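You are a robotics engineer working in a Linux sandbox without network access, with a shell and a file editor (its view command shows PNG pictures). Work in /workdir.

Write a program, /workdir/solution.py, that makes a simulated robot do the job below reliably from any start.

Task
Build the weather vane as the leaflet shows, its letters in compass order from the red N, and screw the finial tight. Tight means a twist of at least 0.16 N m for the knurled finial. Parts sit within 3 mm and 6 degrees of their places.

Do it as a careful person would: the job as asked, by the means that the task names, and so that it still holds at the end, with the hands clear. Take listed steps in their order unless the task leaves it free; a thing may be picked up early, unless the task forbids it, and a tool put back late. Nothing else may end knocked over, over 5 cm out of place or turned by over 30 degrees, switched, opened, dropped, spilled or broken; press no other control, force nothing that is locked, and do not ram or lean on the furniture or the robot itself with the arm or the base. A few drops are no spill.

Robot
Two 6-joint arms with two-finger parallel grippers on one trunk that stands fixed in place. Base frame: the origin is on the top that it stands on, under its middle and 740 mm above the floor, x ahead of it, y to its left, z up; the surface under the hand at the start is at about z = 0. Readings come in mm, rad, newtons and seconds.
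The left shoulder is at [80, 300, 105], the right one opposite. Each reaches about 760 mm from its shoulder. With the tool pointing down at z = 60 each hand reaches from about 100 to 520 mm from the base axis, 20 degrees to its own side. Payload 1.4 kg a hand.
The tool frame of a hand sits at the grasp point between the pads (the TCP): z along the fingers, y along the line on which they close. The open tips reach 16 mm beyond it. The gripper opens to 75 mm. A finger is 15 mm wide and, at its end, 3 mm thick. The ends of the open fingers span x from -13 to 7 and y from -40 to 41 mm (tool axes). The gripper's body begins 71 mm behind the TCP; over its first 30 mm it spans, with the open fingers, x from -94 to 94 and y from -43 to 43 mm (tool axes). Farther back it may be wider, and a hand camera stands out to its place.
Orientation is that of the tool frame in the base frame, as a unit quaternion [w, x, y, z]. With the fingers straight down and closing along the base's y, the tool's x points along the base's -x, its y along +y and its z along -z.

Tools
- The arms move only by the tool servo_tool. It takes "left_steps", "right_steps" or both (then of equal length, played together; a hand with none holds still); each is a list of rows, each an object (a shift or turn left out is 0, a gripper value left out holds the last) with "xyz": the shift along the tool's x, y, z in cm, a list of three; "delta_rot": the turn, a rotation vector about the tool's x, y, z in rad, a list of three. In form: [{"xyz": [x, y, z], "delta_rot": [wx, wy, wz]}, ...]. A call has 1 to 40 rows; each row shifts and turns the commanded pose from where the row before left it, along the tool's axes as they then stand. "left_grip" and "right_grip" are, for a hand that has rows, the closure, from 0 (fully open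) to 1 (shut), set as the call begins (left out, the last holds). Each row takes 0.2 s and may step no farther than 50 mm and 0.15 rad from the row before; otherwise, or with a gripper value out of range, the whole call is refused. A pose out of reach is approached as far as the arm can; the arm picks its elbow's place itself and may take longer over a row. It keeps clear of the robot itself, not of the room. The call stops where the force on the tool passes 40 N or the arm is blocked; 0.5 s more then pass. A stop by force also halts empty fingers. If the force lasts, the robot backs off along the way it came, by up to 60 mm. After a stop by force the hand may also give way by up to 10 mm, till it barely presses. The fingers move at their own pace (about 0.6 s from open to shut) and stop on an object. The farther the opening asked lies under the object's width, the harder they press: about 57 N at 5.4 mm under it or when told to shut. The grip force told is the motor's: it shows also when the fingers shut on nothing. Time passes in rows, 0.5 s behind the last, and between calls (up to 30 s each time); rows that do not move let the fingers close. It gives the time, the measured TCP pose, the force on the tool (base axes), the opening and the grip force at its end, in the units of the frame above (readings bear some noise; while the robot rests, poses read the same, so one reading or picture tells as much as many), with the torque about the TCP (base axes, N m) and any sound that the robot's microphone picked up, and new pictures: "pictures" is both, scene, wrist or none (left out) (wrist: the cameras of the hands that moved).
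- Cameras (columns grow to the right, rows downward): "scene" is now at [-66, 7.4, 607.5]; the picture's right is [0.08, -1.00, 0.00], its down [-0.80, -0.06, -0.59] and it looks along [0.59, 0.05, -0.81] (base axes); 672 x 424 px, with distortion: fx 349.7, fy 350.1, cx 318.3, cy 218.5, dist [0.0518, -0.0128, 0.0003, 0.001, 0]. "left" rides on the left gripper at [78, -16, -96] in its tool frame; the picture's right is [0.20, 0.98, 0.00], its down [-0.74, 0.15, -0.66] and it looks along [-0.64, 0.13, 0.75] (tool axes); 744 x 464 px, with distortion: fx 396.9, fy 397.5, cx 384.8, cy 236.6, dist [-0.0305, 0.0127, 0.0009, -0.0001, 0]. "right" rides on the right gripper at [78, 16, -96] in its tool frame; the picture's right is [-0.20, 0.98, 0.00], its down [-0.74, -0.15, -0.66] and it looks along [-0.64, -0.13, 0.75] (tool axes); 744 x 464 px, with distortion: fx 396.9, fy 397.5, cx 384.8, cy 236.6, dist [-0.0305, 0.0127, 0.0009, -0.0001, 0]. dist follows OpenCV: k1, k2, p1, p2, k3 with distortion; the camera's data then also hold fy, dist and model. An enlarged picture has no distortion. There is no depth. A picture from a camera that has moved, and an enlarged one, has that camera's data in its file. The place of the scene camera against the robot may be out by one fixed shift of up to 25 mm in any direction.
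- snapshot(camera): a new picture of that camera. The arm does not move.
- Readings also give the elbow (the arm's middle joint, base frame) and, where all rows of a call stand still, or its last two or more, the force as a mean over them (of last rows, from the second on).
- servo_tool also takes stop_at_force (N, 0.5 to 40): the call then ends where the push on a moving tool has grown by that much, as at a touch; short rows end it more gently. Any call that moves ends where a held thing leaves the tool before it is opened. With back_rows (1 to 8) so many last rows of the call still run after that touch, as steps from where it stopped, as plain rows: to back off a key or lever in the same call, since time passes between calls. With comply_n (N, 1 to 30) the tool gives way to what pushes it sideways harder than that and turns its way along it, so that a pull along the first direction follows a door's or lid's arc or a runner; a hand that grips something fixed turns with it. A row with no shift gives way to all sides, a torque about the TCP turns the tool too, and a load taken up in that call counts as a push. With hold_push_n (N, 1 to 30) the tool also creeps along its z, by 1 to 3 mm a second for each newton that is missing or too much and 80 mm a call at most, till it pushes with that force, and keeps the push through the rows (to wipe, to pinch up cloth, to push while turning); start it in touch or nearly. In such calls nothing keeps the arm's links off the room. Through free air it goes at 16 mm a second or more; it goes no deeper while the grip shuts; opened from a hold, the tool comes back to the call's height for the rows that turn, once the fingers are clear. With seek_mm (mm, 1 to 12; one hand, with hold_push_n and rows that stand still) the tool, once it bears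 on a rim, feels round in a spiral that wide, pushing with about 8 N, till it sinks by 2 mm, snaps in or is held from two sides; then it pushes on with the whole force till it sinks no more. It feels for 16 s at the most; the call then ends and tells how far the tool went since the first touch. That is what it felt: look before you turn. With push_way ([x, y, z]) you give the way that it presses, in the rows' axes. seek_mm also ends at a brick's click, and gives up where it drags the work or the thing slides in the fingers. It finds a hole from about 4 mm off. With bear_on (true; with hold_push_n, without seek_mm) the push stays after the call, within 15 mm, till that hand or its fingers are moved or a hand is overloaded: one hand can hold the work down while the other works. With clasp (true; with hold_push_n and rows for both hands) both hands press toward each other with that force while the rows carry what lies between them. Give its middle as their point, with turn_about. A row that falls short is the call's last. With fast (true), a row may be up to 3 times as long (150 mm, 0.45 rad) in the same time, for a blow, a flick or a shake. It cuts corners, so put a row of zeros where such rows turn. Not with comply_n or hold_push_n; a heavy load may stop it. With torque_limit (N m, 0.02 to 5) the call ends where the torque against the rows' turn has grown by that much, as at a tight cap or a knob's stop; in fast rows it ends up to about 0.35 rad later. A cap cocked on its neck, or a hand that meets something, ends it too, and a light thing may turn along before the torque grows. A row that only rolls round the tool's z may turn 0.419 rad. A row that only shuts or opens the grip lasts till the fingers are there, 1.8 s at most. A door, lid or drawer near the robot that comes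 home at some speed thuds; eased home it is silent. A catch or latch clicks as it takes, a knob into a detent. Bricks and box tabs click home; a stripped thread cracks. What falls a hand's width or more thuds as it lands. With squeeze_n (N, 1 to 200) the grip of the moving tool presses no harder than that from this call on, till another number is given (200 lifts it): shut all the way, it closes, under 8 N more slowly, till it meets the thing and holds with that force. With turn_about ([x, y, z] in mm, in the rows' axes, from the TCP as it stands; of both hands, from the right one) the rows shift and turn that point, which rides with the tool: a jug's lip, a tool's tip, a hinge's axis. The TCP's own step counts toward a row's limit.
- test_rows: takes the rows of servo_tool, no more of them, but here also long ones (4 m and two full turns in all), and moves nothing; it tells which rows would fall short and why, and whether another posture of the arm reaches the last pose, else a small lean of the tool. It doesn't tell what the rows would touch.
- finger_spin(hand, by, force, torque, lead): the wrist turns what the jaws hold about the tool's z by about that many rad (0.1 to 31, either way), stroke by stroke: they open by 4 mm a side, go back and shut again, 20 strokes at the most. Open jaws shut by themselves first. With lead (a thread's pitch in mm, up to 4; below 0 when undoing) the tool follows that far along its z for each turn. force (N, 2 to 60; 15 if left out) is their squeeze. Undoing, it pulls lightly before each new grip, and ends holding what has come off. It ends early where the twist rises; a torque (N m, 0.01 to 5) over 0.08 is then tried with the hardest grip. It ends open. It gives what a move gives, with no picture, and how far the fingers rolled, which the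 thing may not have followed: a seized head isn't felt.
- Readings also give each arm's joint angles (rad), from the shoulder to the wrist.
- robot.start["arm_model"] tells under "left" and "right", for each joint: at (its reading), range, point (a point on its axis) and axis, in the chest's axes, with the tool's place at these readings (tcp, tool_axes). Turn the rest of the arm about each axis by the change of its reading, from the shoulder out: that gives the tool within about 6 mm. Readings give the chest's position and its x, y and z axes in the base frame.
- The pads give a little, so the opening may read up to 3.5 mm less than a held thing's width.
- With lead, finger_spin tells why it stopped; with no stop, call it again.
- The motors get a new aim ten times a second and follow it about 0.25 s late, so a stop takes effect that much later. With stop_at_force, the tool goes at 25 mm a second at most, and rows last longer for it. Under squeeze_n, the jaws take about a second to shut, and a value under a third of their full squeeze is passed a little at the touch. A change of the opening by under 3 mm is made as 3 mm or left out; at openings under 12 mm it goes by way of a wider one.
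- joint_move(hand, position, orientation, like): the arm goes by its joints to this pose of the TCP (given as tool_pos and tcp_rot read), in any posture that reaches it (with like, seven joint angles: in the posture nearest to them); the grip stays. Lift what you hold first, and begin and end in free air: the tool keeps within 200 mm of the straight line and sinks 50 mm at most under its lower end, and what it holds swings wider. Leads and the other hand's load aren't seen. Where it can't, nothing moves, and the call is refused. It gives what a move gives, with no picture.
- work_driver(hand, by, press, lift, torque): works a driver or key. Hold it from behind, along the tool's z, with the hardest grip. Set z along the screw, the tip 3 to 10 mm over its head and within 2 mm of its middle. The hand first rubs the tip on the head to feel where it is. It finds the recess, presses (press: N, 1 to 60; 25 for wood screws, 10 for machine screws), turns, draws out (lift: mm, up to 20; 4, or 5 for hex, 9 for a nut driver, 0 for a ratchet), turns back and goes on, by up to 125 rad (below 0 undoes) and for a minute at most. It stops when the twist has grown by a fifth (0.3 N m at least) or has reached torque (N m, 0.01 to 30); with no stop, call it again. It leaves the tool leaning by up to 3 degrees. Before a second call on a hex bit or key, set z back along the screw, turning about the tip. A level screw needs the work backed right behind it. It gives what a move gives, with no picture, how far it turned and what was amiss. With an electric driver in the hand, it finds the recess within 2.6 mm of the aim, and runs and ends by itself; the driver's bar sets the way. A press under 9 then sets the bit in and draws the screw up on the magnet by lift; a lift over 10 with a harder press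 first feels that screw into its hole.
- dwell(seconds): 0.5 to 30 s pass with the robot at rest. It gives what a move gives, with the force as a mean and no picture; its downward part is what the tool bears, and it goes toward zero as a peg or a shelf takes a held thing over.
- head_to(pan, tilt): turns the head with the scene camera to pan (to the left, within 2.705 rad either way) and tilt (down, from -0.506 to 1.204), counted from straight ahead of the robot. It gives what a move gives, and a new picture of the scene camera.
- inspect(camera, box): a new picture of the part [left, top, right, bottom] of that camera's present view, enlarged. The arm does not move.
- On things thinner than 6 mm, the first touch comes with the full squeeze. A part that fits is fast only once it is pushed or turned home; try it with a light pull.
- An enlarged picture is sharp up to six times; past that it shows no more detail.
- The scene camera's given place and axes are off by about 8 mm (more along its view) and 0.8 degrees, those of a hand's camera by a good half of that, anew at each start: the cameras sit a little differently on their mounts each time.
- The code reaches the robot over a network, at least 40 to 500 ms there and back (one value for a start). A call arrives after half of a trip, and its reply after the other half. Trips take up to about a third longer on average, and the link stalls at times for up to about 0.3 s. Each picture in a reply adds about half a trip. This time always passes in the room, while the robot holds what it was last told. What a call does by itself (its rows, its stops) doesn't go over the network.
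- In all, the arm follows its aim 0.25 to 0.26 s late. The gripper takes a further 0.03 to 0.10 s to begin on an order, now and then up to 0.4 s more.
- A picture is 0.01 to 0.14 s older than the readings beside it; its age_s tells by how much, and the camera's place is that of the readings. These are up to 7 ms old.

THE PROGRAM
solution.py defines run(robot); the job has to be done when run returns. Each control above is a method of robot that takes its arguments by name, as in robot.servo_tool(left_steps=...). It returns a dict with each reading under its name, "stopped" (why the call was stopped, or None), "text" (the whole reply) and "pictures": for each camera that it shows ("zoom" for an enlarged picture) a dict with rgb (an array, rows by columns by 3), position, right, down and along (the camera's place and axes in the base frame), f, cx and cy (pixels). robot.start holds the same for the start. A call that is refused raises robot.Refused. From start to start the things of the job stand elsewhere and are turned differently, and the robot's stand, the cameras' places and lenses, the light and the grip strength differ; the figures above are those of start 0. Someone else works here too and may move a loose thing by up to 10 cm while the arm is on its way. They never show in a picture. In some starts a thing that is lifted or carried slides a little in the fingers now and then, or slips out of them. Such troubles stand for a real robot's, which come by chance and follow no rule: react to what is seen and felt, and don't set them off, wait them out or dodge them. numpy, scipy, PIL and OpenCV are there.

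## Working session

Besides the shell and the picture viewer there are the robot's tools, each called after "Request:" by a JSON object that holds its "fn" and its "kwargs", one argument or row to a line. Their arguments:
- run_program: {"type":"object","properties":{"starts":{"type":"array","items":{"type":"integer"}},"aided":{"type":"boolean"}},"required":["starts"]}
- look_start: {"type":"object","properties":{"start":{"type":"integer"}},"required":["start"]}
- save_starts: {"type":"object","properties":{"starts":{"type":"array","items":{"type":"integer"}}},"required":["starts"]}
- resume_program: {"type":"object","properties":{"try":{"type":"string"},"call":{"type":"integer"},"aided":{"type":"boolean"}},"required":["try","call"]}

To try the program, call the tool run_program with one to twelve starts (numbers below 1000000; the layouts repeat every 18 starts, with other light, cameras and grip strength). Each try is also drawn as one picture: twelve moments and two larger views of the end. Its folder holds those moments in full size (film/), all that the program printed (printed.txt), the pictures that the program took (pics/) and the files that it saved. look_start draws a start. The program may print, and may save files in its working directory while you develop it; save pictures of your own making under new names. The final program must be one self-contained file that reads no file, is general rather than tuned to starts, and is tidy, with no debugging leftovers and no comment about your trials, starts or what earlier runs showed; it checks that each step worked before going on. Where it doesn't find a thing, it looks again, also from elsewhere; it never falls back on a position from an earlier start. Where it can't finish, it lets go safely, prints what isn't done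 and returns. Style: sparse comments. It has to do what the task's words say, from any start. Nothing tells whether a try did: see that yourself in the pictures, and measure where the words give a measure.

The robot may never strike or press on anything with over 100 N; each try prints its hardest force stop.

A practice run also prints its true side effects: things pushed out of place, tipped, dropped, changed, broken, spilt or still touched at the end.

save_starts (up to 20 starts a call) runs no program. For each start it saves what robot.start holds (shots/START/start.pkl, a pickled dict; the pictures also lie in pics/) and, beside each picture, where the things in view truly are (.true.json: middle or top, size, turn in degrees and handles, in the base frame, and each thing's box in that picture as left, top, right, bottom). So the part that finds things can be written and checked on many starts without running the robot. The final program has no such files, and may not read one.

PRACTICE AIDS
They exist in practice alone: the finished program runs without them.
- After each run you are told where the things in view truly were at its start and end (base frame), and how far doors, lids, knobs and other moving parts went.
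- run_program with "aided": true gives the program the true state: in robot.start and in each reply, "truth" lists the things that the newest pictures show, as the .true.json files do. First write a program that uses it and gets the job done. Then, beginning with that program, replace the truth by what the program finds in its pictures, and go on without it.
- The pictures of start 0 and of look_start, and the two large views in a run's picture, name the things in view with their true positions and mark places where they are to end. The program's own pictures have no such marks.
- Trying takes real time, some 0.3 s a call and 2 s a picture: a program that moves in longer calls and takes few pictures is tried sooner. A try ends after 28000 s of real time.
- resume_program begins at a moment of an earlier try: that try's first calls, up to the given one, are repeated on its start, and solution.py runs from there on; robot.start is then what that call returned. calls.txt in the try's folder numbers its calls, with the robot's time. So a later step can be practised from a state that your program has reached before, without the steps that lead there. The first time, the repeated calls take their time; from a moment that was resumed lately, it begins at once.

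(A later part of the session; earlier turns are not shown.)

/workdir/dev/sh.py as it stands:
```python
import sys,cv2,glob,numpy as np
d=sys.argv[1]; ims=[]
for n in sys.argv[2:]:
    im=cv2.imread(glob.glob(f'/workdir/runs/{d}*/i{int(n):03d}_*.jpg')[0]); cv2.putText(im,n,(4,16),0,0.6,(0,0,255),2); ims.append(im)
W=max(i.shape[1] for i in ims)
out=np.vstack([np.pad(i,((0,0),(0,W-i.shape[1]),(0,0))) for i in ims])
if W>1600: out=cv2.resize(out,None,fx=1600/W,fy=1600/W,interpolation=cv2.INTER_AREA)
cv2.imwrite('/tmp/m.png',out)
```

Request:
{"fn": "run_program", "kwargs": {
  "starts": [38,57,40,60,63,41]
}}

```text
start 38: the program ran to its end; ended at 3350 s after 2108 calls; force stops 0; side effects: none; picture: runs/037_start38/film.png
truly, at the start (base frame, mm): weather vane foot middle [220.0, 79.0, 126.0], turned 122.0 degrees; long sleeve middle [249.0, -65.0, 25.0], turned 91.0 degrees; four-way hub middle [562.0, 59.0, 11.0], turned 18.0 degrees; north letter middle [371.0, 322.0, 44.0], turned 89.0 degrees; east letter middle [243.0, 324.0, 44.0], turned 89.0 degrees; south letter middle [435.0, 321.0, 44.0], turned 89.0 degrees; west letter middle [307.0, 323.0, 44.0], turned 89.0 degrees; long sleeve middle [410.0, 140.0, 25.0], turned -177.0 degrees; three-way hub middle [231.0, -359.0, 11.0], turned -49.0 degrees; wind cup middle [243.0, -160.0, 9.0], turned 57.0 degrees; wind cup middle [407.0, -31.0, 9.0], turned -142.0 degrees; wind cup middle [360.0, -206.0, 29.0], turned -99.0 degrees; brass sleeve middle [325.0, -49.0, 20.0], turned 81.0 degrees; copper fish pointer middle [525.0, -214.0, 16.0], turned 73.0 degrees; knurled finial middle [376.0, 183.0, 14.0], turned 3.0 degrees; letter rack middle [338.0, 303.0, 16.0], turned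 89.0 degrees
truly, at the end (base frame, mm): weather vane foot middle [220.0, 79.0, 126.0], turned 121.0 degrees; long sleeve middle [220.0, 79.0, 127.0], turned 152.0 degrees; four-way hub middle [219.0, 79.0, 91.0], turned 147.0 degrees; north letter middle [187.0, 28.0, 114.0], turned -123.0 degrees; east letter middle [169.0, 112.0, 114.0], turned 147.0 degrees; south letter middle [253.0, 130.0, 114.0], turned 57.0 degrees; west letter middle [270.0, 46.0, 114.0], turned -33.0 degrees; long sleeve middle [220.0, 79.0, 55.0], turned -138.0 degrees; three-way hub middle [223.0, 78.0, 163.0], turned -11.0 degrees; wind cup middle [184.0, 194.0, 13.0], turned -149.0 degrees; wind cup middle [274.0, 63.0, 178.0], turned -11.0 degrees; wind cup middle [178.0, 40.0, 178.0], turned -131.0 degrees; brass sleeve middle [219.0, 79.0, 194.0], turned 50.0 degrees; copper fish pointer middle [213.0, 81.0, 227.0], turned -17.0 degrees; knurled finial middle [220.0, 79.0, 263.0], turned -87.0 degrees
The weather vane is built and its finial is tight.

start 57: the program ran to its end; ended at 2261 s after 1290 calls; force stops 0; side effects: none; picture: runs/037_start57/film.png
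truly, at the start (base frame, mm): weather vane foot middle [334.0, 30.0, 126.0], turned -83.0 degrees; long sleeve middle [226.0, 144.0, 25.0], turned -114.0 degrees; four-way hub middle [80.0, 95.0, 11.0], turned -176.0 degrees; north letter middle [305.0, 360.0, 44.0], turned 84.0 degrees; east letter middle [177.0, 372.0, 44.0], turned 84.0 degrees; south letter middle [368.0, 353.0, 44.0], turned 84.0 degrees; west letter middle [241.0, 366.0, 44.0], turned 84.0 degrees; long sleeve middle [561.0, 122.0, 25.0], turned -25.0 degrees; three-way hub middle [380.0, 169.0, 11.0], turned -69.0 degrees; wind cup middle [212.0, -249.0, 9.0], turned -136.0 degrees; wind cup middle [192.0, -116.0, 9.0], turned -146.0 degrees; wind cup middle [494.0, -96.0, 9.0], turned 108.0 degrees; brass sleeve middle [295.0, 153.0, 20.0], turned 165.0 degrees; copper fish pointer middle [578.0, -249.0, 16.0], turned 97.0 degrees; knurled finial middle [544.0, 55.0, 14.0], turned 44.0 degrees; wind cup rack middle [380.0, -274.0, 22.0], turned -94.0 degrees
truly, at the end (base frame, mm): weather vane foot middle [334.0, 30.0, 126.0], turned -83.0 degrees; long sleeve middle [335.0, 30.0, 127.0], turned 172.0 degrees; four-way hub middle [334.0, 30.0, 91.0], turned -108.0 degrees; north letter middle [277.0, 49.0, 114.0], turned 162.0 degrees; east letter middle [353.0, 88.0, 114.0], turned 72.0 degrees; south letter middle [392.0, 11.0, 114.0], turned -18.0 degrees; west letter middle [315.0, -27.0, 114.0], turned -108.0 degrees; long sleeve middle [334.0, 30.0, 55.0], turned -139.0 degrees; three-way hub middle [338.0, 28.0, 163.0], turned -38.0 degrees; wind cup middle [376.0, -9.0, 178.0], turned -38.0 degrees; wind cup middle [280.0, 15.0, 178.0], turned -158.0 degrees; wind cup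 middle [348.0, 86.0, 178.0], turned 82.0 degrees; brass sleeve middle [334.0, 30.0, 194.0], turned -176.0 degrees; copper fish pointer middle [341.0, 29.0, 227.0], turned 168.0 degrees; knurled finial middle [334.0, 30.0, 263.0], turned -72.0 degrees
The weather vane is built and its finial is tight.

start 40: the program ran to its end; ended at 2271 s after 1423 calls; force stops 0; side effects: none; picture: runs/037_start40/film.png
truly, at the start (base frame, mm): weather vane foot middle [516.0, -132.0, 126.0], turned 170.0 degrees; long sleeve middle [315.0, -174.0, 25.0], turned -97.0 degrees; four-way hub middle [379.0, -200.0, 11.0], turned 179.0 degrees; north letter middle [358.0, 162.0, 44.0], turned 109.0 degrees; east letter middle [237.0, 120.0, 44.0], turned 109.0 degrees; south letter middle [418.0, 183.0, 44.0], turned 109.0 degrees; west letter middle [297.0, 141.0, 44.0], turned 109.0 degrees; long sleeve middle [415.0, -17.0, 25.0], turned 124.0 degrees; three-way hub middle [327.0, -46.0, 11.0], turned 56.0 degrees; wind cup middle [263.0, -431.0, 9.0], turned 73.0 degrees; wind cup middle [207.0, -56.0, 9.0], turned -157.0 degrees; wind cup middle [572.0, -320.0, 9.0], turned -119.0 degrees; brass sleeve middle [253.0, -213.0, 20.0], turned 79.0 degrees; copper fish pointer middle [453.0, -452.0, 16.0], turned 0.0 degrees; knurled finial middle [172.0, -302.0, 14.0], turned 7.0 degrees; wind cup rack middle [413.0, -373.0, 22.0], turned -89.0 degrees
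truly, at the end (base frame, mm): weather vane foot middle [510.0, -180.0, 126.0], turned -179.0 degrees; long sleeve middle [511.0, -180.0, 127.0], turned -34.0 degrees; four-way hub middle [510.0, -180.0, 91.0], turned -120.0 degrees; north letter middle [480.0, -232.0, 114.0], turned -120.0 degrees; east letter middle [458.0, -149.0, 114.0], turned 150.0 degrees; south letter middle [541.0, -128.0, 114.0], turned 60.0 degrees; west letter middle [562.0, -210.0, 114.0], turned -30.0 degrees; long sleeve middle [510.0, -181.0, 55.0], turned 147.0 degrees; three-way hub middle [514.0, -179.0, 163.0], turned 18.0 degrees; wind cup middle [471.0, -139.0, 178.0], turned 138.0 degrees; wind cup middle [566.0, -167.0, 178.0], turned 18.0 degrees; wind cup middle [493.0, -235.0, 178.0], turned -102.0 degrees; brass sleeve middle [510.0, -181.0, 194.0], turned 140.0 degrees; copper fish pointer middle [505.0, -185.0, 227.0], turned 47.0 degrees; knurled finial middle [693.0, -172.0, 10.0], turned 143.0 degrees
Stopped: no hand can turn the finial.
Not fitted: nothing - the finial is not tight.

start 60: the program ran to its end; ended at 1851 s after 1259 calls; force stops 0; side effects: none; picture: runs/037_start60/film.png
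truly, at the start (base frame, mm): weather vane foot middle [235.0, -16.0, 126.0], turned 109.0 degrees; long sleeve middle [545.0, -100.0, 25.0], turned -105.0 degrees; four-way hub middle [370.0, 26.0, 11.0], turned 82.0 degrees; north letter middle [326.0, 203.0, 44.0], turned 91.0 degrees; east letter middle [198.0, 202.0, 44.0], turned 91.0 degrees; south letter middle [390.0, 204.0, 44.0], turned 91.0 degrees; west letter middle [262.0, 202.0, 44.0], turned 91.0 degrees; long sleeve middle [451.0, -122.0, 25.0], turned 122.0 degrees; three-way hub middle [388.0, -74.0, 11.0], turned -96.0 degrees; wind cup middle [350.0, -207.0, 9.0], turned 123.0 degrees; wind cup middle [176.0, -300.0, 9.0], turned -65.0 degrees; wind cup middle [459.0, -423.0, 21.0], turned -134.0 degrees; brass sleeve middle [414.0, -170.0, 20.0], turned 43.0 degrees; copper fish pointer middle [569.0, -373.0, 16.0], turned -91.0 degrees; knurled finial middle [271.0, -296.0, 14.0], turned 115.0 degrees; wind cup rack middle [426.0, -409.0, 22.0], turned -96.0 degrees
truly, at the end (base frame, mm): weather vane foot middle [235.0, -16.0, 126.0], turned 109.0 degrees; long sleeve middle [235.0, -16.0, 55.0], turned -131.0 degrees; four-way hub middle [235.0, -15.0, 91.0], turned -142.0 degrees; north letter middle [198.0, 33.0, 114.0], turned 128.0 degrees; east letter middle [283.0, 21.0, 114.0], turned 38.0 degrees; south letter middle [272.0, -64.0, 114.0], turned -52.0 degrees; west letter middle [187.0, -52.0, 114.0], turned -142.0 degrees; long sleeve middle [235.0, -16.0, 127.0], turned -125.0 degrees; three-way hub middle [239.0, -15.0, 163.0], turned -1.0 degrees; wind cup middle [213.0, 37.0, 178.0], turned 119.0 degrees; wind cup middle [292.0, -22.0, 178.0], turned -1.0 degrees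; wind cup middle [201.0, -61.0, 178.0], turned -121.0 degrees; brass sleeve middle [235.0, -16.0, 194.0], turned 79.0 degrees; copper fish pointer middle [233.0, -22.0, 227.0], turned 75.0 degrees; knurled finial middle [235.0, -16.0, 263.0], turned -83.0 degrees
The weather vane is built and its finial is tight.

start 63: the program ran to its end; ended at 2408 s after 1398 calls; force stops 0; side effects: none; picture: runs/037_start63/film.png
truly, at the start (base frame, mm): weather vane foot middle [154.0, 71.0, 126.0], turned -67.0 degrees; long sleeve middle [186.0, 230.0, 25.0], turned 58.0 degrees; four-way hub middle [327.0, 151.0, 11.0], turned -154.0 degrees; north letter middle [443.0, 287.0, 44.0], turned 82.0 degrees; east letter middle [316.0, 303.0, 44.0], turned 82.0 degrees; south letter middle [506.0, 278.0, 44.0], turned 82.0 degrees; west letter middle [379.0, 295.0, 44.0], turned 82.0 degrees; long sleeve middle [406.0, 69.0, 25.0], turned 135.0 degrees; three-way hub middle [501.0, -134.0, 11.0], turned 8.0 degrees; wind cup middle [452.0, -61.0, 9.0], turned -10.0 degrees; wind cup middle [241.0, -58.0, 9.0], turned 138.0 degrees; wind cup middle [348.0, -76.0, 9.0], turned 143.0 degrees; brass sleeve middle [402.0, -190.0, 20.0], turned 133.0 degrees; copper fish pointer middle [488.0, -409.0, 9.0], turned 42.0 degrees; knurled finial middle [504.0, 32.0, 14.0], turned -146.0 degrees; letter rack middle [409.0, 271.0, 16.0], turned 82.0 degrees
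truly, at the end (base frame, mm): weather vane foot middle [154.0, 71.0, 126.0], turned -67.0 degrees; long sleeve middle [154.0, 71.0, 55.0], turned 55.0 degrees; four-way hub middle [154.0, 71.0, 91.0], turned 36.0 degrees; north letter middle [190.0, 22.0, 114.0], turned -54.0 degrees; east letter middle [105.0, 36.0, 114.0], turned -144.0 degrees; south letter middle [119.0, 120.0, 114.0], turned 126.0 degrees; west letter middle [203.0, 107.0, 114.0], turned 36.0 degrees; long sleeve middle [154.0, 72.0, 127.0], turned -121.0 degrees; three-way hub middle [152.0, 68.0, 163.0], turned -139.0 degrees; wind cup middle [108.0, 37.0, 178.0], turned -139.0 degrees; wind cup middle [149.0, 127.0, 178.0], turned 101.0 degrees; wind cup middle [206.0, 47.0, 178.0], turned -19.0 degrees; brass sleeve middle [154.0, 72.0, 194.0], turned -3.0 degrees; copper fish pointer middle [161.0, 73.0, 227.0], turned -167.0 degrees; knurled finial middle [154.0, 71.0, 263.0], turned 155.0 degrees
The weather vane is built and its finial is tight.

start 41: the program ran to its end; ended at 2240 s after 1514 calls; force stops 0; side effects: none; picture: runs/037_start41/film.png
truly, at the start (base frame, mm): weather vane foot middle [340.0, 31.0, 126.0], turned -109.0 degrees; long sleeve middle [105.0, 70.0, 25.0], turned -23.0 degrees; four-way hub middle [97.0, 137.0, 11.0], turned -20.0 degrees; north letter middle [394.0, 283.0, 44.0], turned 90.0 degrees; east letter middle [266.0, 283.0, 44.0], turned 90.0 degrees; south letter middle [458.0, 282.0, 44.0], turned 90.0 degrees; west letter middle [330.0, 283.0, 44.0], turned 90.0 degrees; long sleeve middle [403.0, 184.0, 25.0], turned 4.0 degrees; three-way hub middle [167.0, -188.0, 11.0], turned -1.0 degrees; wind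 cup middle [462.0, -126.0, 9.0], turned 74.0 degrees; wind cup middle [342.0, -375.0, 9.0], turned 22.0 degrees; wind cup middle [424.0, -305.0, 11.0], turned -168.0 degrees; brass sleeve middle [357.0, 149.0, 20.0], turned 56.0 degrees; copper fish pointer middle [519.0, -127.0, 16.0], turned 73.0 degrees; knurled finial middle [206.0, -30.0, 14.0], turned -48.0 degrees; letter rack middle [362.0, 263.0, 16.0], turned 90.0 degrees
truly, at the end (base frame, mm): weather vane foot middle [340.0, 31.0, 126.0], turned -109.0 degrees; long sleeve middle [340.0, 31.0, 55.0], turned -66.0 degrees; four-way hub middle [340.0, 32.0, 91.0], turned -107.0 degrees; north letter middle [283.0, 49.0, 114.0], turned 163.0 degrees; east letter middle [358.0, 90.0, 114.0], turned 73.0 degrees; south letter middle [398.0, 14.0, 114.0], turned -17.0 degrees; west letter middle [323.0, -26.0, 114.0], turned -107.0 degrees; long sleeve middle [341.0, 31.0, 127.0], turned 20.0 degrees; three-way hub middle [337.0, 32.0, 163.0], turned 174.0 degrees; wind cup middle [285.0, 43.0, 178.0], turned 174.0 degrees; wind cup middle [358.0, -23.0, 178.0], turned -66.0 degrees; wind cup middle [379.0, 74.0, 178.0], turned 54.0 degrees; brass sleeve middle [340.0, 31.0, 194.0], turned 61.0 degrees; copper fish pointer middle [337.0, 25.0, 227.0], turned 62.0 degrees; knurled finial middle [340.0, 31.0, 263.0], turned -55.0 degrees
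The weather vane is built and its finial is tight.
```

```bash
cd /workdir && for d in runs/037_*; do echo "== $d"; grep -E " (TROUBLE|STOP|END|RESYNC) |SHOVE" $d/log.txt | grep -v "torque grew" | cut -c1-170; done; grep -E " (PLAN|DELIVER|seated|swept|TROUBLE) " runs/037_start38/log.txt | sed -n '/three-way hub/,$p' | cut -c1-150
```

```text
== runs/037_start38
321s c132 i56 TROUBLE the right hand seems too far from its readings
425s c220 i83 TROUBLE the four-way hub binds on its way down
508s c283 i103 TROUBLE the four-way hub binds on its way down
635s c383 i135 TROUBLE the brass sleeve lies otherwise than was thought
752s c464 i172 TROUBLE the east letter is not where it was
847s c500 i195 RESYNC left [-25.4 12.3 36.8 -114.9 -88.3 -8.45] [0.57 0.46 1.9 1.3 0.78 -0.91]
850s c503 i198 TROUBLE the north letter is not where it was
926s c540 i221 RESYNC left [-31.8 42 47.4 -93.7 -117.7 -6.91] [0.28 0.44 1.8 1.11 0.81 -1.14]
928s c543 i224 TROUBLE the south letter is not where it was
1209s c734 i294 TROUBLE the four-way hub is not seen after its turn
1445s c865 i371 TROUBLE the south letter is not where it was
1721s c998 i430 TROUBLE the four-way hub is not seen after its turn
2190s c1334 i567 TROUBLE the wind cup is not seen on the vane
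2214s c1354 i571 TROUBLE the left hand seems too far from its readings
2238s c1372 i575 TROUBLE the left hand seems too far from its readings
2259s c1390 i579 TROUBLE the left hand seems too far from its readings
2282s c1408 i583 TROUBLE the left hand seems too far from its readings
2305s c1426 i587 TROUBLE the left hand seems too far from its readings
2451s c1522 i620 TROUBLE the wind cup is not where it was
3330s c2108 i810 END None 3348.6
== runs/037_start40
821s c463 i185 TROUBLE the four-way hub is not where it was
878s c504 i196 TROUBLE the hand does not line up with the wind cup
1925s c1118 i439 TROUBLE the brass sleeve binds on its way down
1983s c1146 i444 RESYNC right [10.3 -66.2 82 -64.8 14.9 10.6] [0.2 0.45 0.69 1.28 -0.2 -0.21]
2172s c1289 i508 TROUBLE the finial is not seen on the vane
2195s c1308 i513 TROUBLE the right arm has no room where it has to go
2221s c1330 i521 TROUBLE the finial is not where it was
2238s c1345 i522 TROUBLE no hand can turn the finial
2250s c1358 i523 TROUBLE no hand can turn the finial
2263s c1371 i524 TROUBLE no hand can turn the finial
2277s c1384 i525 TROUBLE no hand can turn the finial
2290s c1397 i526 TROUBLE no hand can turn the finial
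2305s c1410 i527 TROUBLE no hand can turn the finial
2319s c1423 i528 TROUBLE no hand can turn the finial
2319s c1423 i528 END no hand can turn the finial 2205
== runs/037_start41
1838s c1213 i476 TROUBLE the fish pointer does not go in
1876s c1236 i482 RESYNC right [2.46 -44.5 61.8 -76.6 9.77 5.89] [0.79 0.34 0.84 1.33 -0.22 -0.21]
2391s c1514 i564 END None 2237.4
== runs/037_start57
2185s c1290 i404 END None 2254.3
== runs/037_start60
2048s c1259 i500 END None 1849.5
== runs/037_start63
551s c307 i110 TROUBLE the north letter lies otherwise than was thought
1735s c1015 i454 TROUBLE the fish pointer sits badly in the fingers
1785s c1042 i460 TROUBLE the fish pointer is not where it was seen
1847s c1072 i468 RESYNC right [7.44 13.9 5.5 -71.9 11.8 10.6] [1.1 -0.48 2.29 0.07 -0.89 -1.7]
1993s c1162 i521 TROUBLE the left arm has no room where it has to go
2471s c1398 i545 END None 2404.4
1922s c1124 i495 PLAN three-way hub right lay 12.5 14.6 0 0
1940s c1139 i501 DELIVER lay 2.27 0
1950s c1148 i504 PLAN three-way hub right slide 5.87 14.6 0 0
1967s c1163 i509 DELIVER slide 0.79 0
2009s c1197 i522 seated three-way hub 0.88 [0.39 0.17 -0.16] [-0.13 -0.14 0.09]
2011s c1197 i522 PLAN wind cup left peg 11.5 6 0 0
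2030s c1215 i529 DELIVER peg 4.67 0
2077s c1257 i542 seated wind cup 0.87 [-0.48 0.12 -0.11] [-0.03 -0.1 -0.01]
2082s c1257 i542 PLAN wind cup right peg 15.2 6 0 0
2102s c1272 i546 DELIVER peg 4.53 0
2190s c1334 i567 seated wind cup 0.21 [-0.14 -0.14 2] [1.13 0.41 -5.6]
2190s c1334 i567 TROUBLE the wind cup is not seen on the vane
2206s c1350 i568 PLAN wind cup right peg 15.9 6 0 0
2214s c1354 i571 TROUBLE the left hand seems too far from its readings
2230s c1368 i572 PLAN wind cup right peg 15.9 6 0 0
2238s c1372 i575 TROUBLE the left hand seems too far from its readings
2252s c1386 i576 PLAN wind cup right peg 15.9 6 0 0
2259s c1390 i579 TROUBLE the left hand seems too far from its readings
2274s c1404 i580 PLAN wind cup right peg 15.9 6 0 0
2282s c1408 i583 TROUBLE the left hand seems too far from its readings
2297s c1422 i584 PLAN wind cup right peg 15.9 6 0 0
2305s c1426 i587 TROUBLE the left hand seems too far from its readings
2320s c1440 i588 PLAN wind cup right peg 15.9 6 0 0
2356s c1466 i598 DELIVER lay 25.5 0
2381s c1477 i602 PLAN brass sleeve left lay 14 18 0 0
2415s c1504 i610 DELIVER lay 0.7 0
2431s c1513 i613 PLAN wind cup right peg 15.3 41.6 0 60
2451s c1522 i620 TROUBLE the wind cup is not where it was
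2484s c1540 i623 PLAN wind cup right peg 16 41.6 0 90
2515s c1556 i632 swept 60 [1.6 -1.56 119.6] 0.65
2516s c1556 i632 PLAN wind cup right peg 12.7 41.6 0 0
2543s c1575 i638 DELIVER lay 17.9 0
2559s c1584 i641 PLAN wind cup right peg 14.4 41.6 0 105
2595s c1602 i652 swept 70 [2.98 1.5 65.5] 0.63
2597s c1602 i652 PLAN wind cup right peg 13 41.6 0 45
2641s c1618 i661 swept 45 [3.73 -1.63 159.8] 0.56
2644s c1618 i661 PLAN wind cup right peg 14.6 41.6 0 -105
2677s c1633 i670 swept -35 [-1.14 1.36 -33.8] 0.57
2679s c1633 i670 PLAN wind cup right peg 13.5 41.6 0 -75
2722s c1649 i678 swept -75 [-3.08 1.42 -72.3] 0.49
2725s c1649 i678 PLAN wind cup right peg 10.8 41.6 0 0
2759s c1672 i692 DELIVER peg 2.47 0
2800s c1702 i710 seated wind cup 0.9 [-0.28 -0.21 -0.05] [-1.07 -0.25 -0.06]
2801s c1702 i710 PLAN brass sleeve left slide 7.52 18 0 0
2822s c1724 i720 DELIVER slide 6.65 0
2857s c1760 i729 seated brass sleeve 0.92 [-0.03 0.43 -0.34] [-0.04 -0.15 -0.03]
2857s c1760 i729 PLAN fish pointer right slide 8.39 6 0 0
2873s c1779 i735 DELIVER slide 0.63 0
2963s c1874 i773 seated fish pointer 0.83 [0.14 0 -0.55] [0.65 0.47 -1.33]
2963s c1874 i773 PLAN finial right screw 5.61 28 0 0
2976s c1892 i779 DELIVER screw 2.9 0
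3002s c1918 i787 seated finial 0.87 [0.17 0.01 -0.33] [-0.44 0.56 -1.14]
```

View /workdir/runs/037_start38/film.png

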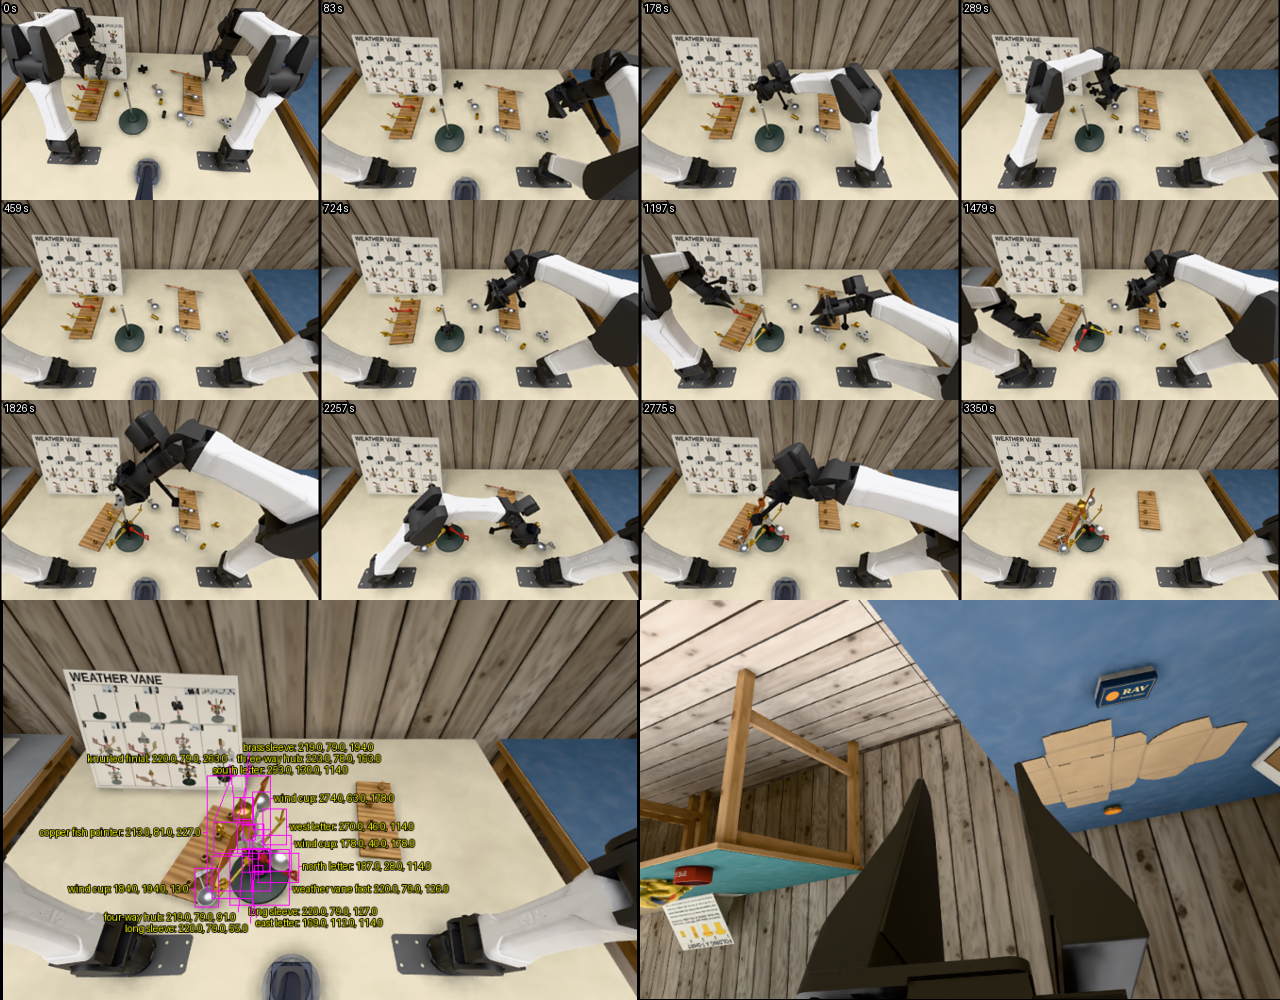

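```bash
cd /workdir && sed -n '/ c1272 /,/ c1354 /p' runs/037_start38/log.txt | grep -v " plant " | cut -c1-250 | grep -v "^.* measure .*zzzz" | awk '{ if ($4=="measure" && NR<32) next; print }' | head -70
```

```text
2102s c1272 i546 turn three-way hub 1.05 199.7 25
2102s c1272 i546 DELIVER peg 4.53 0
2102s c1272 i546 post left 0 
2107s c1274 i546 locate right 0.73 2 2 [6.14 1.26]
2110s c1276 i547 locate right 0.71 3 3 [1.72 0.73]
2113s c1280 i548 turn three-way hub -1.15 139.4 22.5
2114s c1280 i549 off [1.62 1.26 16.4] [0.66 -0.46 1.33]
2116s c1283 i550 off [-3.89 -0.06 4.99] [-0.46 0.08 -0.42]
2120s c1286 i551 off [-0.78 -0.64 4.89] [-0.37 0.25 -0.2]
2123s c1289 i552 off [0.52 -0.09 4.92] [0.37 0.18 0.21]
2127s c1292 i553 off [-0.47 -0.02 -1.49] [-2.13 -1.26 4.56]
2135s c1295 i554 off [-0.76 0.52 -1.33] [-0.22 -0.6 7.87]
2143s c1298 i555 off [0.21 -0.66 -0.3] [-1.85 -0.7 5.75]
2147s c1300 i555 locate right 0.7 7 7 [1.66 0.39]
2150s c1303 i556 turn three-way hub 1.15 115.8 37
2151s c1303 i557 off [2.34 -0.79 11.5] [-0.78 1.7 0.39]
2154s c1306 i558 off [2.77 2.21 5] [-0.23 0.27 0.18]
2158s c1309 i559 off [2.04 1.21 4.46] [0.02 0 0.33]
2162s c1312 i560 off [1.11 0.7 4] [0.26 -0.19 0.48]
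2165s c1315 i561 off [0.06 -0.38 4.18] [0.13 -0.21 0.04]
2168s c1318 i561 measure ((wind c (0.91/160 0.89/117)) (three- (0.00/0 0.81/248)) (foot (0.84/73 0.96/181)) (long s (0.00/0 0.97/54))) ([0.2 -0.64 -0.44 0.23] [-0.32 0.26 0.14 2.92] [-0.01 -0.06 0 0] [-0.06 -0.05 0.09 0.02])
2168s c1318 i562 off [-0.74 0.49 -8.16] [0.31 0.36 2.58]
2171s c1321 i562 measure ((wind c (0.88/167 0.89/113)) (three- (0.00/0 0.90/241)) (foot (0.85/78 0.94/183)) (long s (0.00/0 0.97/60))) ([1.45 -0.36 0.2 0.36] [-0.27 0.33 -0.05 5.59] [-0.06 -0.02 0 0] [-0.13 0.1 -0.33 0.86])
2171s c1321 i563 off [-0.91 0.47 -8.51] [0.03 -1.13 4.84]
2171s c1321 i563 STALL 9.49 0.84
2177s c1324 i563 measure ((wind c (0.95/141 0.90/109)) (three- (0.00/0 0.86/248)) (foot (0.83/80 0.94/181)) (long s (0.00/0 0.99/66))) ([-0.37 0.4 -0.88 0.29] [-0.15 0.3 0.04 4.56] [0.06 0.03 0 0] [-0.32 0.11 -0.34 2.31])
2177s c1324 i564 off [-0.9 1.23 -13.8] [1.65 0.22 3.21]
2181s c1327 i564 measure ((wind c (0.91/159 0.91/90)) (three- (0.00/0 0.88/237)) (foot (0.84/84 0.96/182)) (long s (0.00/0 0.99/70))) ([0.52 0.03 0.46 0.21] [-0.37 0.42 0.08 5.46] [0.02 -0.01 0 0] [0.02 -0.05 0.05 0.5])
2181s c1327 i565 off [-0.89 0.73 -13.8] [0.38 -0.14 5.26]
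2181s c1327 i565 STALL 4.21 -1.2
2187s c1330 i565 measure ((wind c (0.92/158 0.90/45)) (three- (0.77/15 0.89/258)) (foot (0.83/93 0.99/158)) (long s (0.00/0 0.99/76))) ([-0.45 0.05 -0.55 0.27] [-0.43 0.44 0.29 3.93] [-0.06 0.01 0 0] [-0.3 -0.04 0.05 0.57])
2187s c1330 i566 off [-0.79 0.25 -17.8] [-0.51 -0.01 3.1]
2190s c1334 i566 turn three-way hub -1.15 86.1 11
2190s c1334 i566 measure ((wind c (0.24/80 0.19/169)) (three- (0.00/0 0.94/191)) (foot (0.83/38 0.97/114))) ([-0.62 1.09 -0.81 0.88] [-0.09 0.12 2 5.72] [-0.06 0.1 0.07 1.43] [-0.09 0.03 -0 0])
2190s c1334 i567 seated wind cup 0.21 [-0.14 -0.14 2] [1.13 0.41 -5.6]
2190s c1334 i567 TROUBLE the wind cup is not seen on the vane
2202s c1350 i567 turn four-way hub -1.24 513.1 -163.8
2203s c1350 i567 turn three-way hub 1.05 185 -12
2203s c1350 i567 review wind cup 0.25 True 0.06
2204s c1350 i567 review fish pointer 0.83 True 0.46
2204s c1350 i567 review wind cup 0.71 True 0.81
2204s c1350 i567 review brass sleeve 0.92 True 1
2204s c1350 i567 review cup rack 0.87 True 1
2204s c1350 i567 review letter rack 0.87 True 0.81
2204s c1350 i567 review finial 0.71 True 0.93
2204s c1350 i568 CHECKPOINT 1350
2206s c1350 i568 PLAN wind cup right peg 15.9 6 0 0
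2206s c1350 i568 post left 1 11.5
2212s c1352 i568 locate left 0.35 17 4 [13.7 0.75]
2214s c1354 i569 turn three-way hub -1.15 152.2 34.2
```

```bash
cd /workdir && sed -n '/ c440 /,/ c560 /p' runs/037_start38/log.txt | grep -v " plant \| review \| turn " | cut -c1-200 | head -120
```

```text
(no output)
```

```bash
cd /workdir && cat dev/rg.sh; W=190 bash dev/rg.sh 037_start38 445 560 'plant|review|turn' | head -130
```

```text
#!/bin/bash
# rg.sh RUN from to [omit]: log lines by image index
awk -v a=$2 -v b=$3 '{n=substr($3,2)+0} n>=a && n<=b' /workdir/runs/$1*/log.txt | grep -v -E " (${4:-review|CHECKPOINT}) " | cut -d' ' -f2- | cut -c1-${W:-220}
c1027 i445 measure ((south  (0.74/169 0.74/366))) ([1.14 1.1 0.73 0.48] [0.45 0.24 -0.39 2.06])
c1030 i446 measure ((south  (0.77/167 0.77/359))) ([0.69 0.09 0.28 0.3] [0.35 0.08 -0.52 0.55])
c1030 i447 pick miss [-0.02 -0.38 0.26]
c1032 i447 width 5 [-0.69 1.42 2.05]
c1036 i447 measure ((letter (0.91/483 0.93/465))) ([1.24 -0.35 -4.58 0.93] [4.32 4.56 -1.49 0.65])
c1036 i448 measure ((letter (0.41/496 0.41/465))) ([-2.81 -3.69 -0.89 1.36] [1.56 -2.1 -5.23 1.73])
c1036 i449 drawn 3 -1.62 0.92 [4.32 4.56 -1.49]
c1039 i449 measure ((south  (0.85/165 0.63/212))) ([-0.96 -1.39 -1.47 0.41] [0.16 -0.18 -0.23 3.29])
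c1041 i450 DELIVER peg 2.52 0
c1041 i450 post right 22 4.01
c1043 i450 locate right 0.63 11 8 [2.77 0.94]
c1045 i451 measure ((four-w (0.80/292 0.78/245)) (foot (0.95/359 0.92/315)) (long s (0.69/37 0.74/90))) ([-1.89 -0.48 -2.38 0.48] [-0.33 0.26 -0.22 0.94] [-0.01 -0.01 0 0])
c1045 i452 measure ((four-w (0.80/292 0.78/245)) (foot (0.95/359 0.92/315)) (long s (0.69/37 0.74/90))) ([-1.89 -0.48 -2.38 0.48] [-0.33 0.26 -0.22 0.94] [-0.01 -0.01 0 0])
c1045 i453 measure ((four-w (0.81/292 0.78/245)) (foot (0.95/359 0.93/315)) (long s (0.69/37 0.76/90))) ([-1.94 -0.19 -2.33 0.5] [-0.35 0.26 -0.19 0.99] [-0.01 -0.01 0 0])
c1047 i454 locate left 0.6 8 6 [3.58 0.32]
c1052 i455 measure ((south  (0.78/164 0.83/118 0.85/68)) (four-w (0.78/276 0.87/226 0.86/221)) (foot (0.96/362 0.99/314 1.00/85)) (long s (0.54/37 0.73/10 0.95/8))) ([-0.72 -1.7 0.85 0.62] [
c1052 i456 measure ((south  (0.81/164 0.85/119 0.82/70)) (four-w (0.77/276 0.86/219 0.85/221)) (foot (0.96/362 0.99/315 1.00/85)) (long s (0.54/37 0.73/10 0.97/8))) ([-0.73 -1.71 0.87 0.63] 
c1052 i457 measure ((south  (0.79/164 0.85/119 0.84/67)) (four-w (0.77/276 0.86/219 0.86/221)) (foot (0.96/362 0.99/315 1.00/85)) (long s (0.54/37 0.73/10 0.97/8))) ([-0.74 -1.71 0.88 0.63] 
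c1052 i458 measure ((south  (0.82/164 0.86/116 0.88/68)) (four-w (0.77/276 0.85/219 0.86/221)) (foot (0.96/362 0.99/315 0.97/85)) (long s (0.55/37 0.73/10 0.96/8))) ([-0.79 -1.76 0.88 0.65] 
c1052 i459 measure ((south  (0.79/164 0.85/119 0.84/68)) (four-w (0.78/275 0.87/219 0.84/224)) (foot (0.96/362 0.99/314 1.00/85)) (long s (0.54/37 0.74/10 0.97/8))) ([-0.7 -1.69 0.87 0.61] [
c1052 i460 measure ((south  (0.82/164 0.86/118 0.85/67)) (four-w (0.77/275 0.88/219 0.85/224)) (foot (0.96/362 0.99/315 1.00/85)) (long s (0.54/37 0.73/10 0.97/8))) ([-0.75 -1.72 0.87 0.64] 
c1052 i461 measure ((south  (0.55/160 0.81/118 0.64/59)) (four-w (0.78/275 0.87/219 0.84/224)) (foot (0.96/362 0.99/314 1.00/85)) (long s (0.55/37 0.75/10 0.98/8))) ([-0.72 -1.72 0.85 0.6] [
c1052 i462 measure ((south  (0.80/167 0.85/119 0.85/66)) (four-w (0.77/275 0.87/219 0.84/224)) (foot (0.96/362 0.99/315 1.00/85)) (long s (0.54/37 0.72/10 0.96/8))) ([-0.75 -1.74 0.9 0.61] [
c1052 i463 measure ((south  (0.82/164 0.86/117 0.84/67)) (four-w (0.78/276 0.88/216 0.83/224)) (foot (0.96/362 0.99/315 1.00/85)) (long s (0.55/37 0.71/10 0.97/8))) ([-0.75 -1.71 0.87 0.65] 
c1052 i464 off [1.79 1.05 10.1] [0.58 -0.85 -0.1]
c1056 i464 measure ((south  (0.78/164 0.92/112 0.79/69)) (four-w (0.77/266 0.88/215 0.82/251)) (foot (0.96/362 0.99/306 0.97/87)) (long s (0.69/37 0.83/10 0.98/13))) ([0.23 0.39 -0.18 0.25] 
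c1056 i465 off [0.09 2.02 1.93] [0.05 -0.04 -0.44]
c1060 i465 measure ((south  (0.80/164 0.92/111 0.81/69)) (four-w (0.77/272 0.89/219 0.88/238)) (foot (0.97/363 1.00/315 0.99/87)) (long s (0.67/37 0.76/10 0.99/9))) ([-0.37 -0.13 0.17 0.06] 
c1060 i466 measure ((south  (0.80/162 0.92/112 0.81/69)) (four-w (0.77/271 0.91/219 0.88/238)) (foot (0.97/363 1.00/318 0.97/86)) (long s (0.67/37 0.75/10 0.99/9))) ([-0.36 -0.13 0.16 0.06] 
c1060 i467 measure ((south  (0.80/162 0.92/112 0.81/69)) (four-w (0.77/271 0.91/219 0.88/238)) (foot (0.97/363 1.00/318 0.99/87)) (long s (0.67/37 0.75/10 0.99/9))) ([-0.36 -0.13 0.16 0.06] 
c1060 i468 off [0.44 -0.75 6.06] [0.04 -0.26 0.27]
c1064 i468 measure ((south  (0.75/144 0.92/110 0.85/48)) (four-w (0.76/266 0.87/205 0.77/244)) (foot (0.95/346 0.99/292 0.98/90)) (long s (0.60/37 0.56/12 0.97/35))) ([0.24 -0.02 -0.38 0.15]
c1064 i469 measure ((south  (0.75/144 0.94/110 0.80/48)) (four-w (0.76/266 0.87/205 0.77/243)) (foot (0.95/346 0.99/288 0.98/90)) (long s (0.60/37 0.57/12 0.95/35))) ([0.26 -0.01 -0.4 0.16] 
c1064 i470 measure ((south  (0.75/144 0.91/110 0.88/52)) (four-w (0.76/266 0.86/205 0.77/243)) (foot (0.95/346 0.99/288 0.98/90)) (long s (0.60/37 0.57/12 0.96/35))) ([0.26 -0.01 -0.4 0.16] 
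c1064 i471 off [0.68 -0.28 -7.38] [0.1 -0.98 0.36]
c1068 i471 measure ((south  (0.77/139 0.90/112 0.57/39)) (four-w (0.72/252 0.88/205 0.77/244)) (foot (0.95/353 1.00/285 0.99/150)) (long s (0.71/37 0.91/12 0.93/50))) ([0.46 -0.07 0.71 0.16]
c1068 i472 off [0.74 -0.43 -17] [-0.42 -0.3 0.03]
c1072 i472 measure ((south  (0.76/104 0.93/93 0.81/32)) (four-w (0.75/251 0.89/204 0.81/237)) (foot (0.95/356 1.00/288 1.00/160)) (long s (0.59/37 0.70/13 0.91/55))) ([-0.09 -0.08 -0.04 0.02
c1072 i473 measure ((south  (0.76/104 0.93/93 0.77/32)) (four-w (0.75/252 0.90/208 0.81/237)) (foot (0.95/356 1.00/288 1.00/160)) (long s (0.59/37 0.72/13 0.92/55))) ([-0.06 -0.06 -0.07 0.03
c1072 i474 measure ((south  (0.76/104 0.93/93 0.78/32)) (four-w (0.75/252 0.89/208 0.81/237)) (foot (0.95/356 1.00/288 1.00/160)) (long s (0.59/37 0.72/13 0.91/55))) ([-0.06 -0.06 -0.07 0.03
c1072 i475 off [0.49 -0.64 -18.5] [-0.6 -0.52 0.61]
c1077 i475 measure ((south  (0.76/178 0.81/342 0.67/186)) (four-w (0.69/234 0.77/206 0.81/181)) (foot (0.92/313 0.99/315 0.96/90))) ([-0.7 -0.82 -0.91 0.15] [-0.31 0.35 0.51 0.11] [-0.1 -0.2
c1077 i476 seated south letter 0.76 [0.28 -0.1 -0.51] [0.9 -0.84 0.04]
c1077 i476 CHECKPOINT 1077
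c1077 i476 PLAN long sleeve right slide 2.97 18 13.8 0
c1077 i476 post left 0 
c1080 i476 locate right 0.72 13 13 [2.45 0.57]
c1082 i477 measure ((long s (0.00/0 0.95/170))) ([-0.4 -0.01 -0.01 0.1] [-0.99 -0.91 -0.09 2.9])
c1085 i478 measure ((long s (0.00/0 0.94/152))) ([-0.72 0.29 0.23 0.15] [0.72 -0.29 -0.02 1.27])
c1085 i479 pick miss [-0.85 0.33 -1.29]
c1087 i479 width 16.2 [1.91 -0.03 0.9]
c1090 i479 measure ((long s (0.00/0 0.89/108))) ([0 0 0 0] [0.3 0.2 -0.17 3.24])
c1090 i480 DELIVER slide 2.62 13.8
c1090 i480 post left 0 
c1092 i480 locate right 0 0 0 [0 0]
c1096 i481 measure ((long s (0.90/50 0.88/108)) (foot (0.93/141 0.88/87)) (long s (0.00/0 0.00/0))) ([-1.63 4.74 -0.93 1.32] [0.41 0.02 0 0] [-0.4 -0.2 0.72 0.65])
c1096 i482 off [-7.69 -3.29 7.38] [-1.07 -1.27 0.03]
c1099 i482 measure ((long s (1.00/48 0.91/108)) (foot (0.97/103 0.91/98)) (long s (0.00/0 0.00/0))) ([-1.64 0.26 0.28 0.14] [-0.01 -0.05 -0 0] [0.02 0 0.08 0.21])
c1099 i483 off [-1.08 -5.25 4.74] [-0.17 -0.17 0.22]
c1102 i483 measure ((long s (0.94/48 0.88/108)) (foot (0.96/106 0.88/98)) (long s (0.00/0 0.00/0))) ([-0.05 0.2 -0.36 0.24] [0.17 0.11 0 0] [0.01 -0 -0.2 0.6])
c1102 i484 off [0.49 0.66 4.6] [0.41 0.46 0.47]
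c1105 i484 measure ((long s (1.00/46 0.87/108)) (foot (0.96/100 0.97/86)) (long s (0.00/0 0.00/0))) ([-0.26 -0.66 0.67 0.21] [-0.3 -0.11 -0 0] [-0 0.01 0.11 0.29])
c1105 i485 off [0.7 0.3 -7.46] [0.27 0.27 0.55]
c1108 i485 measure ((long s (1.00/46 0.90/108)) (foot (0.98/96 0.92/76)) (long s (0.00/0 0.00/0))) ([0.26 -0.22 -0.17 0.15] [0.03 0.06 0 0] [-0.03 -0.03 0.04 0.19])
c1108 i486 off [0.35 0.43 -16.3] [-0.04 0.41 -0.35]
c1111 i486 measure ((long s (0.99/44 0.92/108)) (foot (0.99/134 0.94/78)) (long s (0.00/0 0.00/0))) ([0.94 -0.65 0.05 0.08] [-0.09 -0.1 -0 0] [-0.06 -0.01 -0.07 0.77])
c1111 i487 off [0.22 0.48 -35.4] [0.25 1.02 -0.07]
c1114 i487 measure ((long s (1.00/41 0.85/107)) (foot (0.96/171 0.87/153)) (long s (0.00/0 0.00/0))) ([0.73 -0.49 -0.3 0.29] [0.03 0.03 0 0] [-0.09 -0.18 0.19 1.02])
c1114 i488 off [0.26 0.63 -77] [0.83 0.45 -0.43]
c1117 i488 measure ((long s (0.91/39 0.87/107)) (foot (0.93/160 0.88/88)) (long s (0.62/38 0.00/0))) ([-1.38 0.56 0.02 0.56] [-0.15 0.06 0 0] [0.13 0.13 -0.22 0.52])
c1117 i489 measure ((long s (0.90/39 0.84/107)) (foot (0.93/160 0.86/88)) (long s (0.62/38 0.00/0))) ([-1.4 0.51 0.17 1.21] [-0.15 0.06 0 0] [-0.1 0.05 0.28 0.51])
c1117 i490 measure ((long s (0.90/39 0.84/107)) (foot (0.93/160 0.86/88)) (long s (0.62/38 0.00/0))) ([-1.4 0.51 0.17 1.21] [-0.15 0.06 0 0] [-0.1 0.05 0.28 0.51])
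c1117 i491 off [-0.11 -0.51 -128.6] [-0.29 0.19 -0.75]
c1120 i491 measure ((long s (0.99/38 0.79/93)) (foot (0.94/154 0.86/65)) (long s (0.61/38 0.35/2))) ([0.12 -0.24 0 0.21] [0.03 -0.06 0 0] [-0.09 -0.08 0.2 0.48])
c1120 i492 measure ((long s (1.00/38 0.79/93)) (foot (0.94/154 0.85/65)) (long s (0.60/38 0.54/4))) ([0.04 -0.36 0.12 0.62] [0.03 -0.06 0 0] [-0.15 -0.12 0.47 0.62])
c1120 i493 measure ((long s (1.00/38 0.79/93)) (foot (0.94/154 0.85/65)) (long s (0.60/38 0.54/4))) ([0.04 -0.36 0.12 0.62] [0.03 -0.06 0 0] [-0.15 -0.12 0.47 0.62])
c1120 i494 off [0.51 0.2 -139.3] [0.11 -0.7 -0.09]
c1124 i494 measure ((long s (0.82/135 0.94/124)) (foot (0.95/270 0.84/24))) ([-1.36 0.72 0.37 0.19] [-0.19 0.03 -0.14 0.49] [-0 0.05 0 0])
c1124 i495 seated long sleeve 0.88 [-0.02 -0.19 -0.14] [-0.06 -0.22 0.44]
c1124 i495 CHECKPOINT 1124
c1124 i495 PLAN three-way hub right lay 12.5 14.6 0 0
c1126 i495 locate right 0.69 8 5 [2 0.53]
c1128 i496 measure ((three- (0.65/272 0.90/420))) ([-0.06 -0.42 0.14 0.2] [-0.3 0.2 0.69 0.26])
c1128 i497 measure ((three- (0.65/272 0.90/420))) ([-0.07 -0.42 0.15 0.2] [-0.3 0.19 0.7 0.27])
c1131 i498 measure ((three- (0.75/217 0.91/378))) ([0.14 1.12 0.08 1.2] [0.67 -0.14 -0.18 1.18])
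c1134 i499 measure ((three- (0.76/192 0.91/398))) ([-0.05 -0.57 0.01 0.24] [0.18 -0.08 -0.02 0.24])
c1134 i500 pick miss [1.09 0.59 0.07]
c1136 i500 width 14.2 [0.21 -0.1 -0.31]
c1139 i500 measure ((three- (0.89/150 0.92/370))) ([-0.77 -0.39 0.18 0.15] [-0.93 -0.48 -0.95 0.34])
c1139 i501 DELIVER lay 2.27 0
c1141 i501 locate right 0.68 7 5 [1.73 0.87]
c1143 i502 measure ((three- (0.80/178 0.88/365))) ([0.59 0.5 -0.46 0.94] [-0.13 0.07 -0.27 0.61])
c1148 i503 measure ((three- (0.72/352 0.90/412))) ([-0.01 0.6 -0.28 0.37] [-1.93 0.78 -0.31 2.03])
c1148 i504 CHECKPOINT 1148
c1148 i504 PLAN three-way hub right slide 5.87 14.6 0 0
c1148 i504 post left 0 
c1150 i504 locate right 0.72 5 5 [3.11 1.01]
c1152 i505 measure ((three- (0.78/414 0.88/405))) ([0.04 -0.13 -0.11 0.16] [0.11 -0.12 -0.18 0.5])
c1155 i506 measure ((three- (0.76/295 0.92/293))) ([-0.25 -1.57 -0.27 0.51] [-0.03 -0.06 -0.04 0.48])
c1158 i507 measure ((three- (0.76/283 0.93/293))) ([0.26 -0.22 0.16 0.19] [0.04 -0.08 -0.09 0.12])
c1158 i508 pick miss [0.05 -0.57 0.52]
c1160 i508 width 14.2 [-0.16 -0.2 -0.65]
c1163 i508 measure ((three- (0.86/212 0.94/192))) ([-0.16 -0.09 -1.23 0.32] [-0.56 -0.2 -0.46 0.15])
c1163 i509 DELIVER slide 0.79 0
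c1163 i509 post left 0 
c1165 i509 locate right 0.77 2 2 [2.38 1.5]
c1169 i510 measure ((three- (0.88/291 0.93/195)) (foot (0.93/110 0.90/126)) (long s (0.00/0 0.00/0)) (long s (0.96/23 0.00/0))) ([0.2 4.46 0.11 2.37] [0.27 0.03 0 0] [0.08 -0.01 -0.5 0.47])
c1169 i511 off [-1.84 -3.14 8.17] [-1.43 -2.98 0.51]
c1172 i511 measure ((three- (0.89/299 0.91/193)) (foot (0.98/91 0.94/106)) (long s (0.00/0 0.00/0)) (long s (0.00/0 0.00/0))) ([-1.41 0.03 0.71 0.22] [-0.03 -0.06 -0 0] [0.06 0.06 -0.02 0.23
c1172 i512 off [1.14 0.04 4.51] [0.1 0.02 -0.12]
c1175 i512 measure ((three- (0.90/297 0.90/193)) (foot (0.96/95 0.93/104)) (long s (0.00/0 0.00/0)) (long s (0.99/3 0.00/0))) ([1.12 -0.41 -0.37 0.17] [-0.05 -0.02 -0 0] [-0.04 -0.01 0.07 0.
c1175 i513 off [-0.72 0.74 3.55] [-0.19 -0.07 -0.14]
c1178 i513 measure ((three- (0.90/299 0.88/196)) (foot (0.95/93 0.94/106)) (long s (0.00/0 0.00/0)) (long s (0.00/0 0.00/0))) ([-0.06 -0 0.33 0.26] [0.01 0.01 -0 0] [0.11 0.01 -0.01 0.27])
c1178 i514 off [0.37 0.25 5.3] [0.19 0.18 0.1]
c1181 i514 measure ((three- (0.88/300 0.90/195)) (foot (0.96/85 0.96/95)) (long s (0.00/0 0.00/0)) (long s (0.88/30 0.00/0))) ([-0.28 -0.18 -0.37 0.14] [0.04 0.04 -0 0] [-0.04 -0.09 -0.05 0.
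c1181 i515 off [0.88 0.04 -6.06] [0.33 0.21 0.12]
c1184 i515 measure ((three- (0.92/299 0.94/192)) (foot (0.96/78 0.96/95)) (long s (0.00/0 0.00/0)) (long s (0.77/50 0.00/0))) ([-0.49 0.36 0.32 0.19] [0.05 0.01 -0 0] [-0.06 0.11 -0.03 0.14]
c1184 i516 off [0.55 0.17 -13.4] [0.11 0.07 -0.08]
c1187 i516 measure ((three- (0.90/279 0.93/180)) (foot (0.87/134 0.96/121)) (long s (0.00/0 0.00/0)) (long s (0.81/99 0.00/0))) ([0.43 -0.21 -0.56 0.15] [0.11 0.04 0 0] [0.07 0.03 -0.1 0.11]
c1187 i517 off [0.14 0.48 -33.7] [-0.05 -0.07 0.16]
c1190 i517 measure ((three- (0.89/230 0.84/182)) (foot (0.94/133 0.92/77)) (long s (0.00/0 0.00/0)) (long s (0.75/110 0.90/93))) ([0.43 -0.81 0.46 0.47] [-0.25 -0.02 -0 0] [0.08 0.11 -0.06 0
c1190 i518 off [0.63 0.11 -75.6] [0.19 0.01 -0.04]
c1193 i518 measure ((three- (0.90/220 0.87/180)) (foot (0.95/166 0.99/42)) (long s (0.57/24 0.00/0)) (long s (0.67/52 0.94/87))) ([0.76 -0.75 -0.54 0.17] [0.07 -0.06 0 0] [0.01 -0.04 0.01 0.
c1193 i519 measure ((three- (0.90/220 0.88/180)) (foot (0.95/166 1.00/42)) (long s (0.57/24 0.00/0)) (long s (0.67/52 0.94/86))) ([0.76 -0.76 -0.54 0.17] [0.07 -0.06 0 0] [-0 -0.05 0.02 0.09
c1193 i520 measure ((three- (0.90/220 0.88/180)) (foot (0.95/166 0.99/42)) (long s (0.57/24 0.00/0)) (long s (0.67/52 0.93/87))) ([0.76 -0.76 -0.55 0.17] [0.07 -0.06 0 0] [-0 -0.05 0.02 0.1]
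c1193 i521 off [0.51 0.1 -99.9] [0.07 0.11 0.03]
c1197 i521 measure ((three- (0.91/381 0.84/352)) (foot (0.93/279 0.95/42))) ([-1.31 1.16 0.9 0.43] [0.17 -0.39 -0.16 1.8] [-0.01 0.09 -0 0])
c1197 i522 seated three-way hub 0.88 [0.39 0.17 -0.16] [-0.13 -0.14 0.09]
c1197 i522 CHECKPOINT 1197
c1197 i522 PLAN wind cup left peg 11.5 6 0 0
```

```bash
cd /workdir && python3 dev/sh.py 037_start38 561 563 565 566 567 && ls runs/037_start38/i56*
```

```text
runs/037_start38/i560_measure.jpg
runs/037_start38/i561_measure.jpg
runs/037_start38/i562_measure.jpg
runs/037_start38/i563_measure.jpg
runs/037_start38/i564_measure.jpg
runs/037_start38/i565_measure.jpg
runs/037_start38/i566_measure.jpg
runs/037_start38/i567_review.jpg
runs/037_start38/i568_locate.jpg
runs/037_start38/i569_measure.jpg
```

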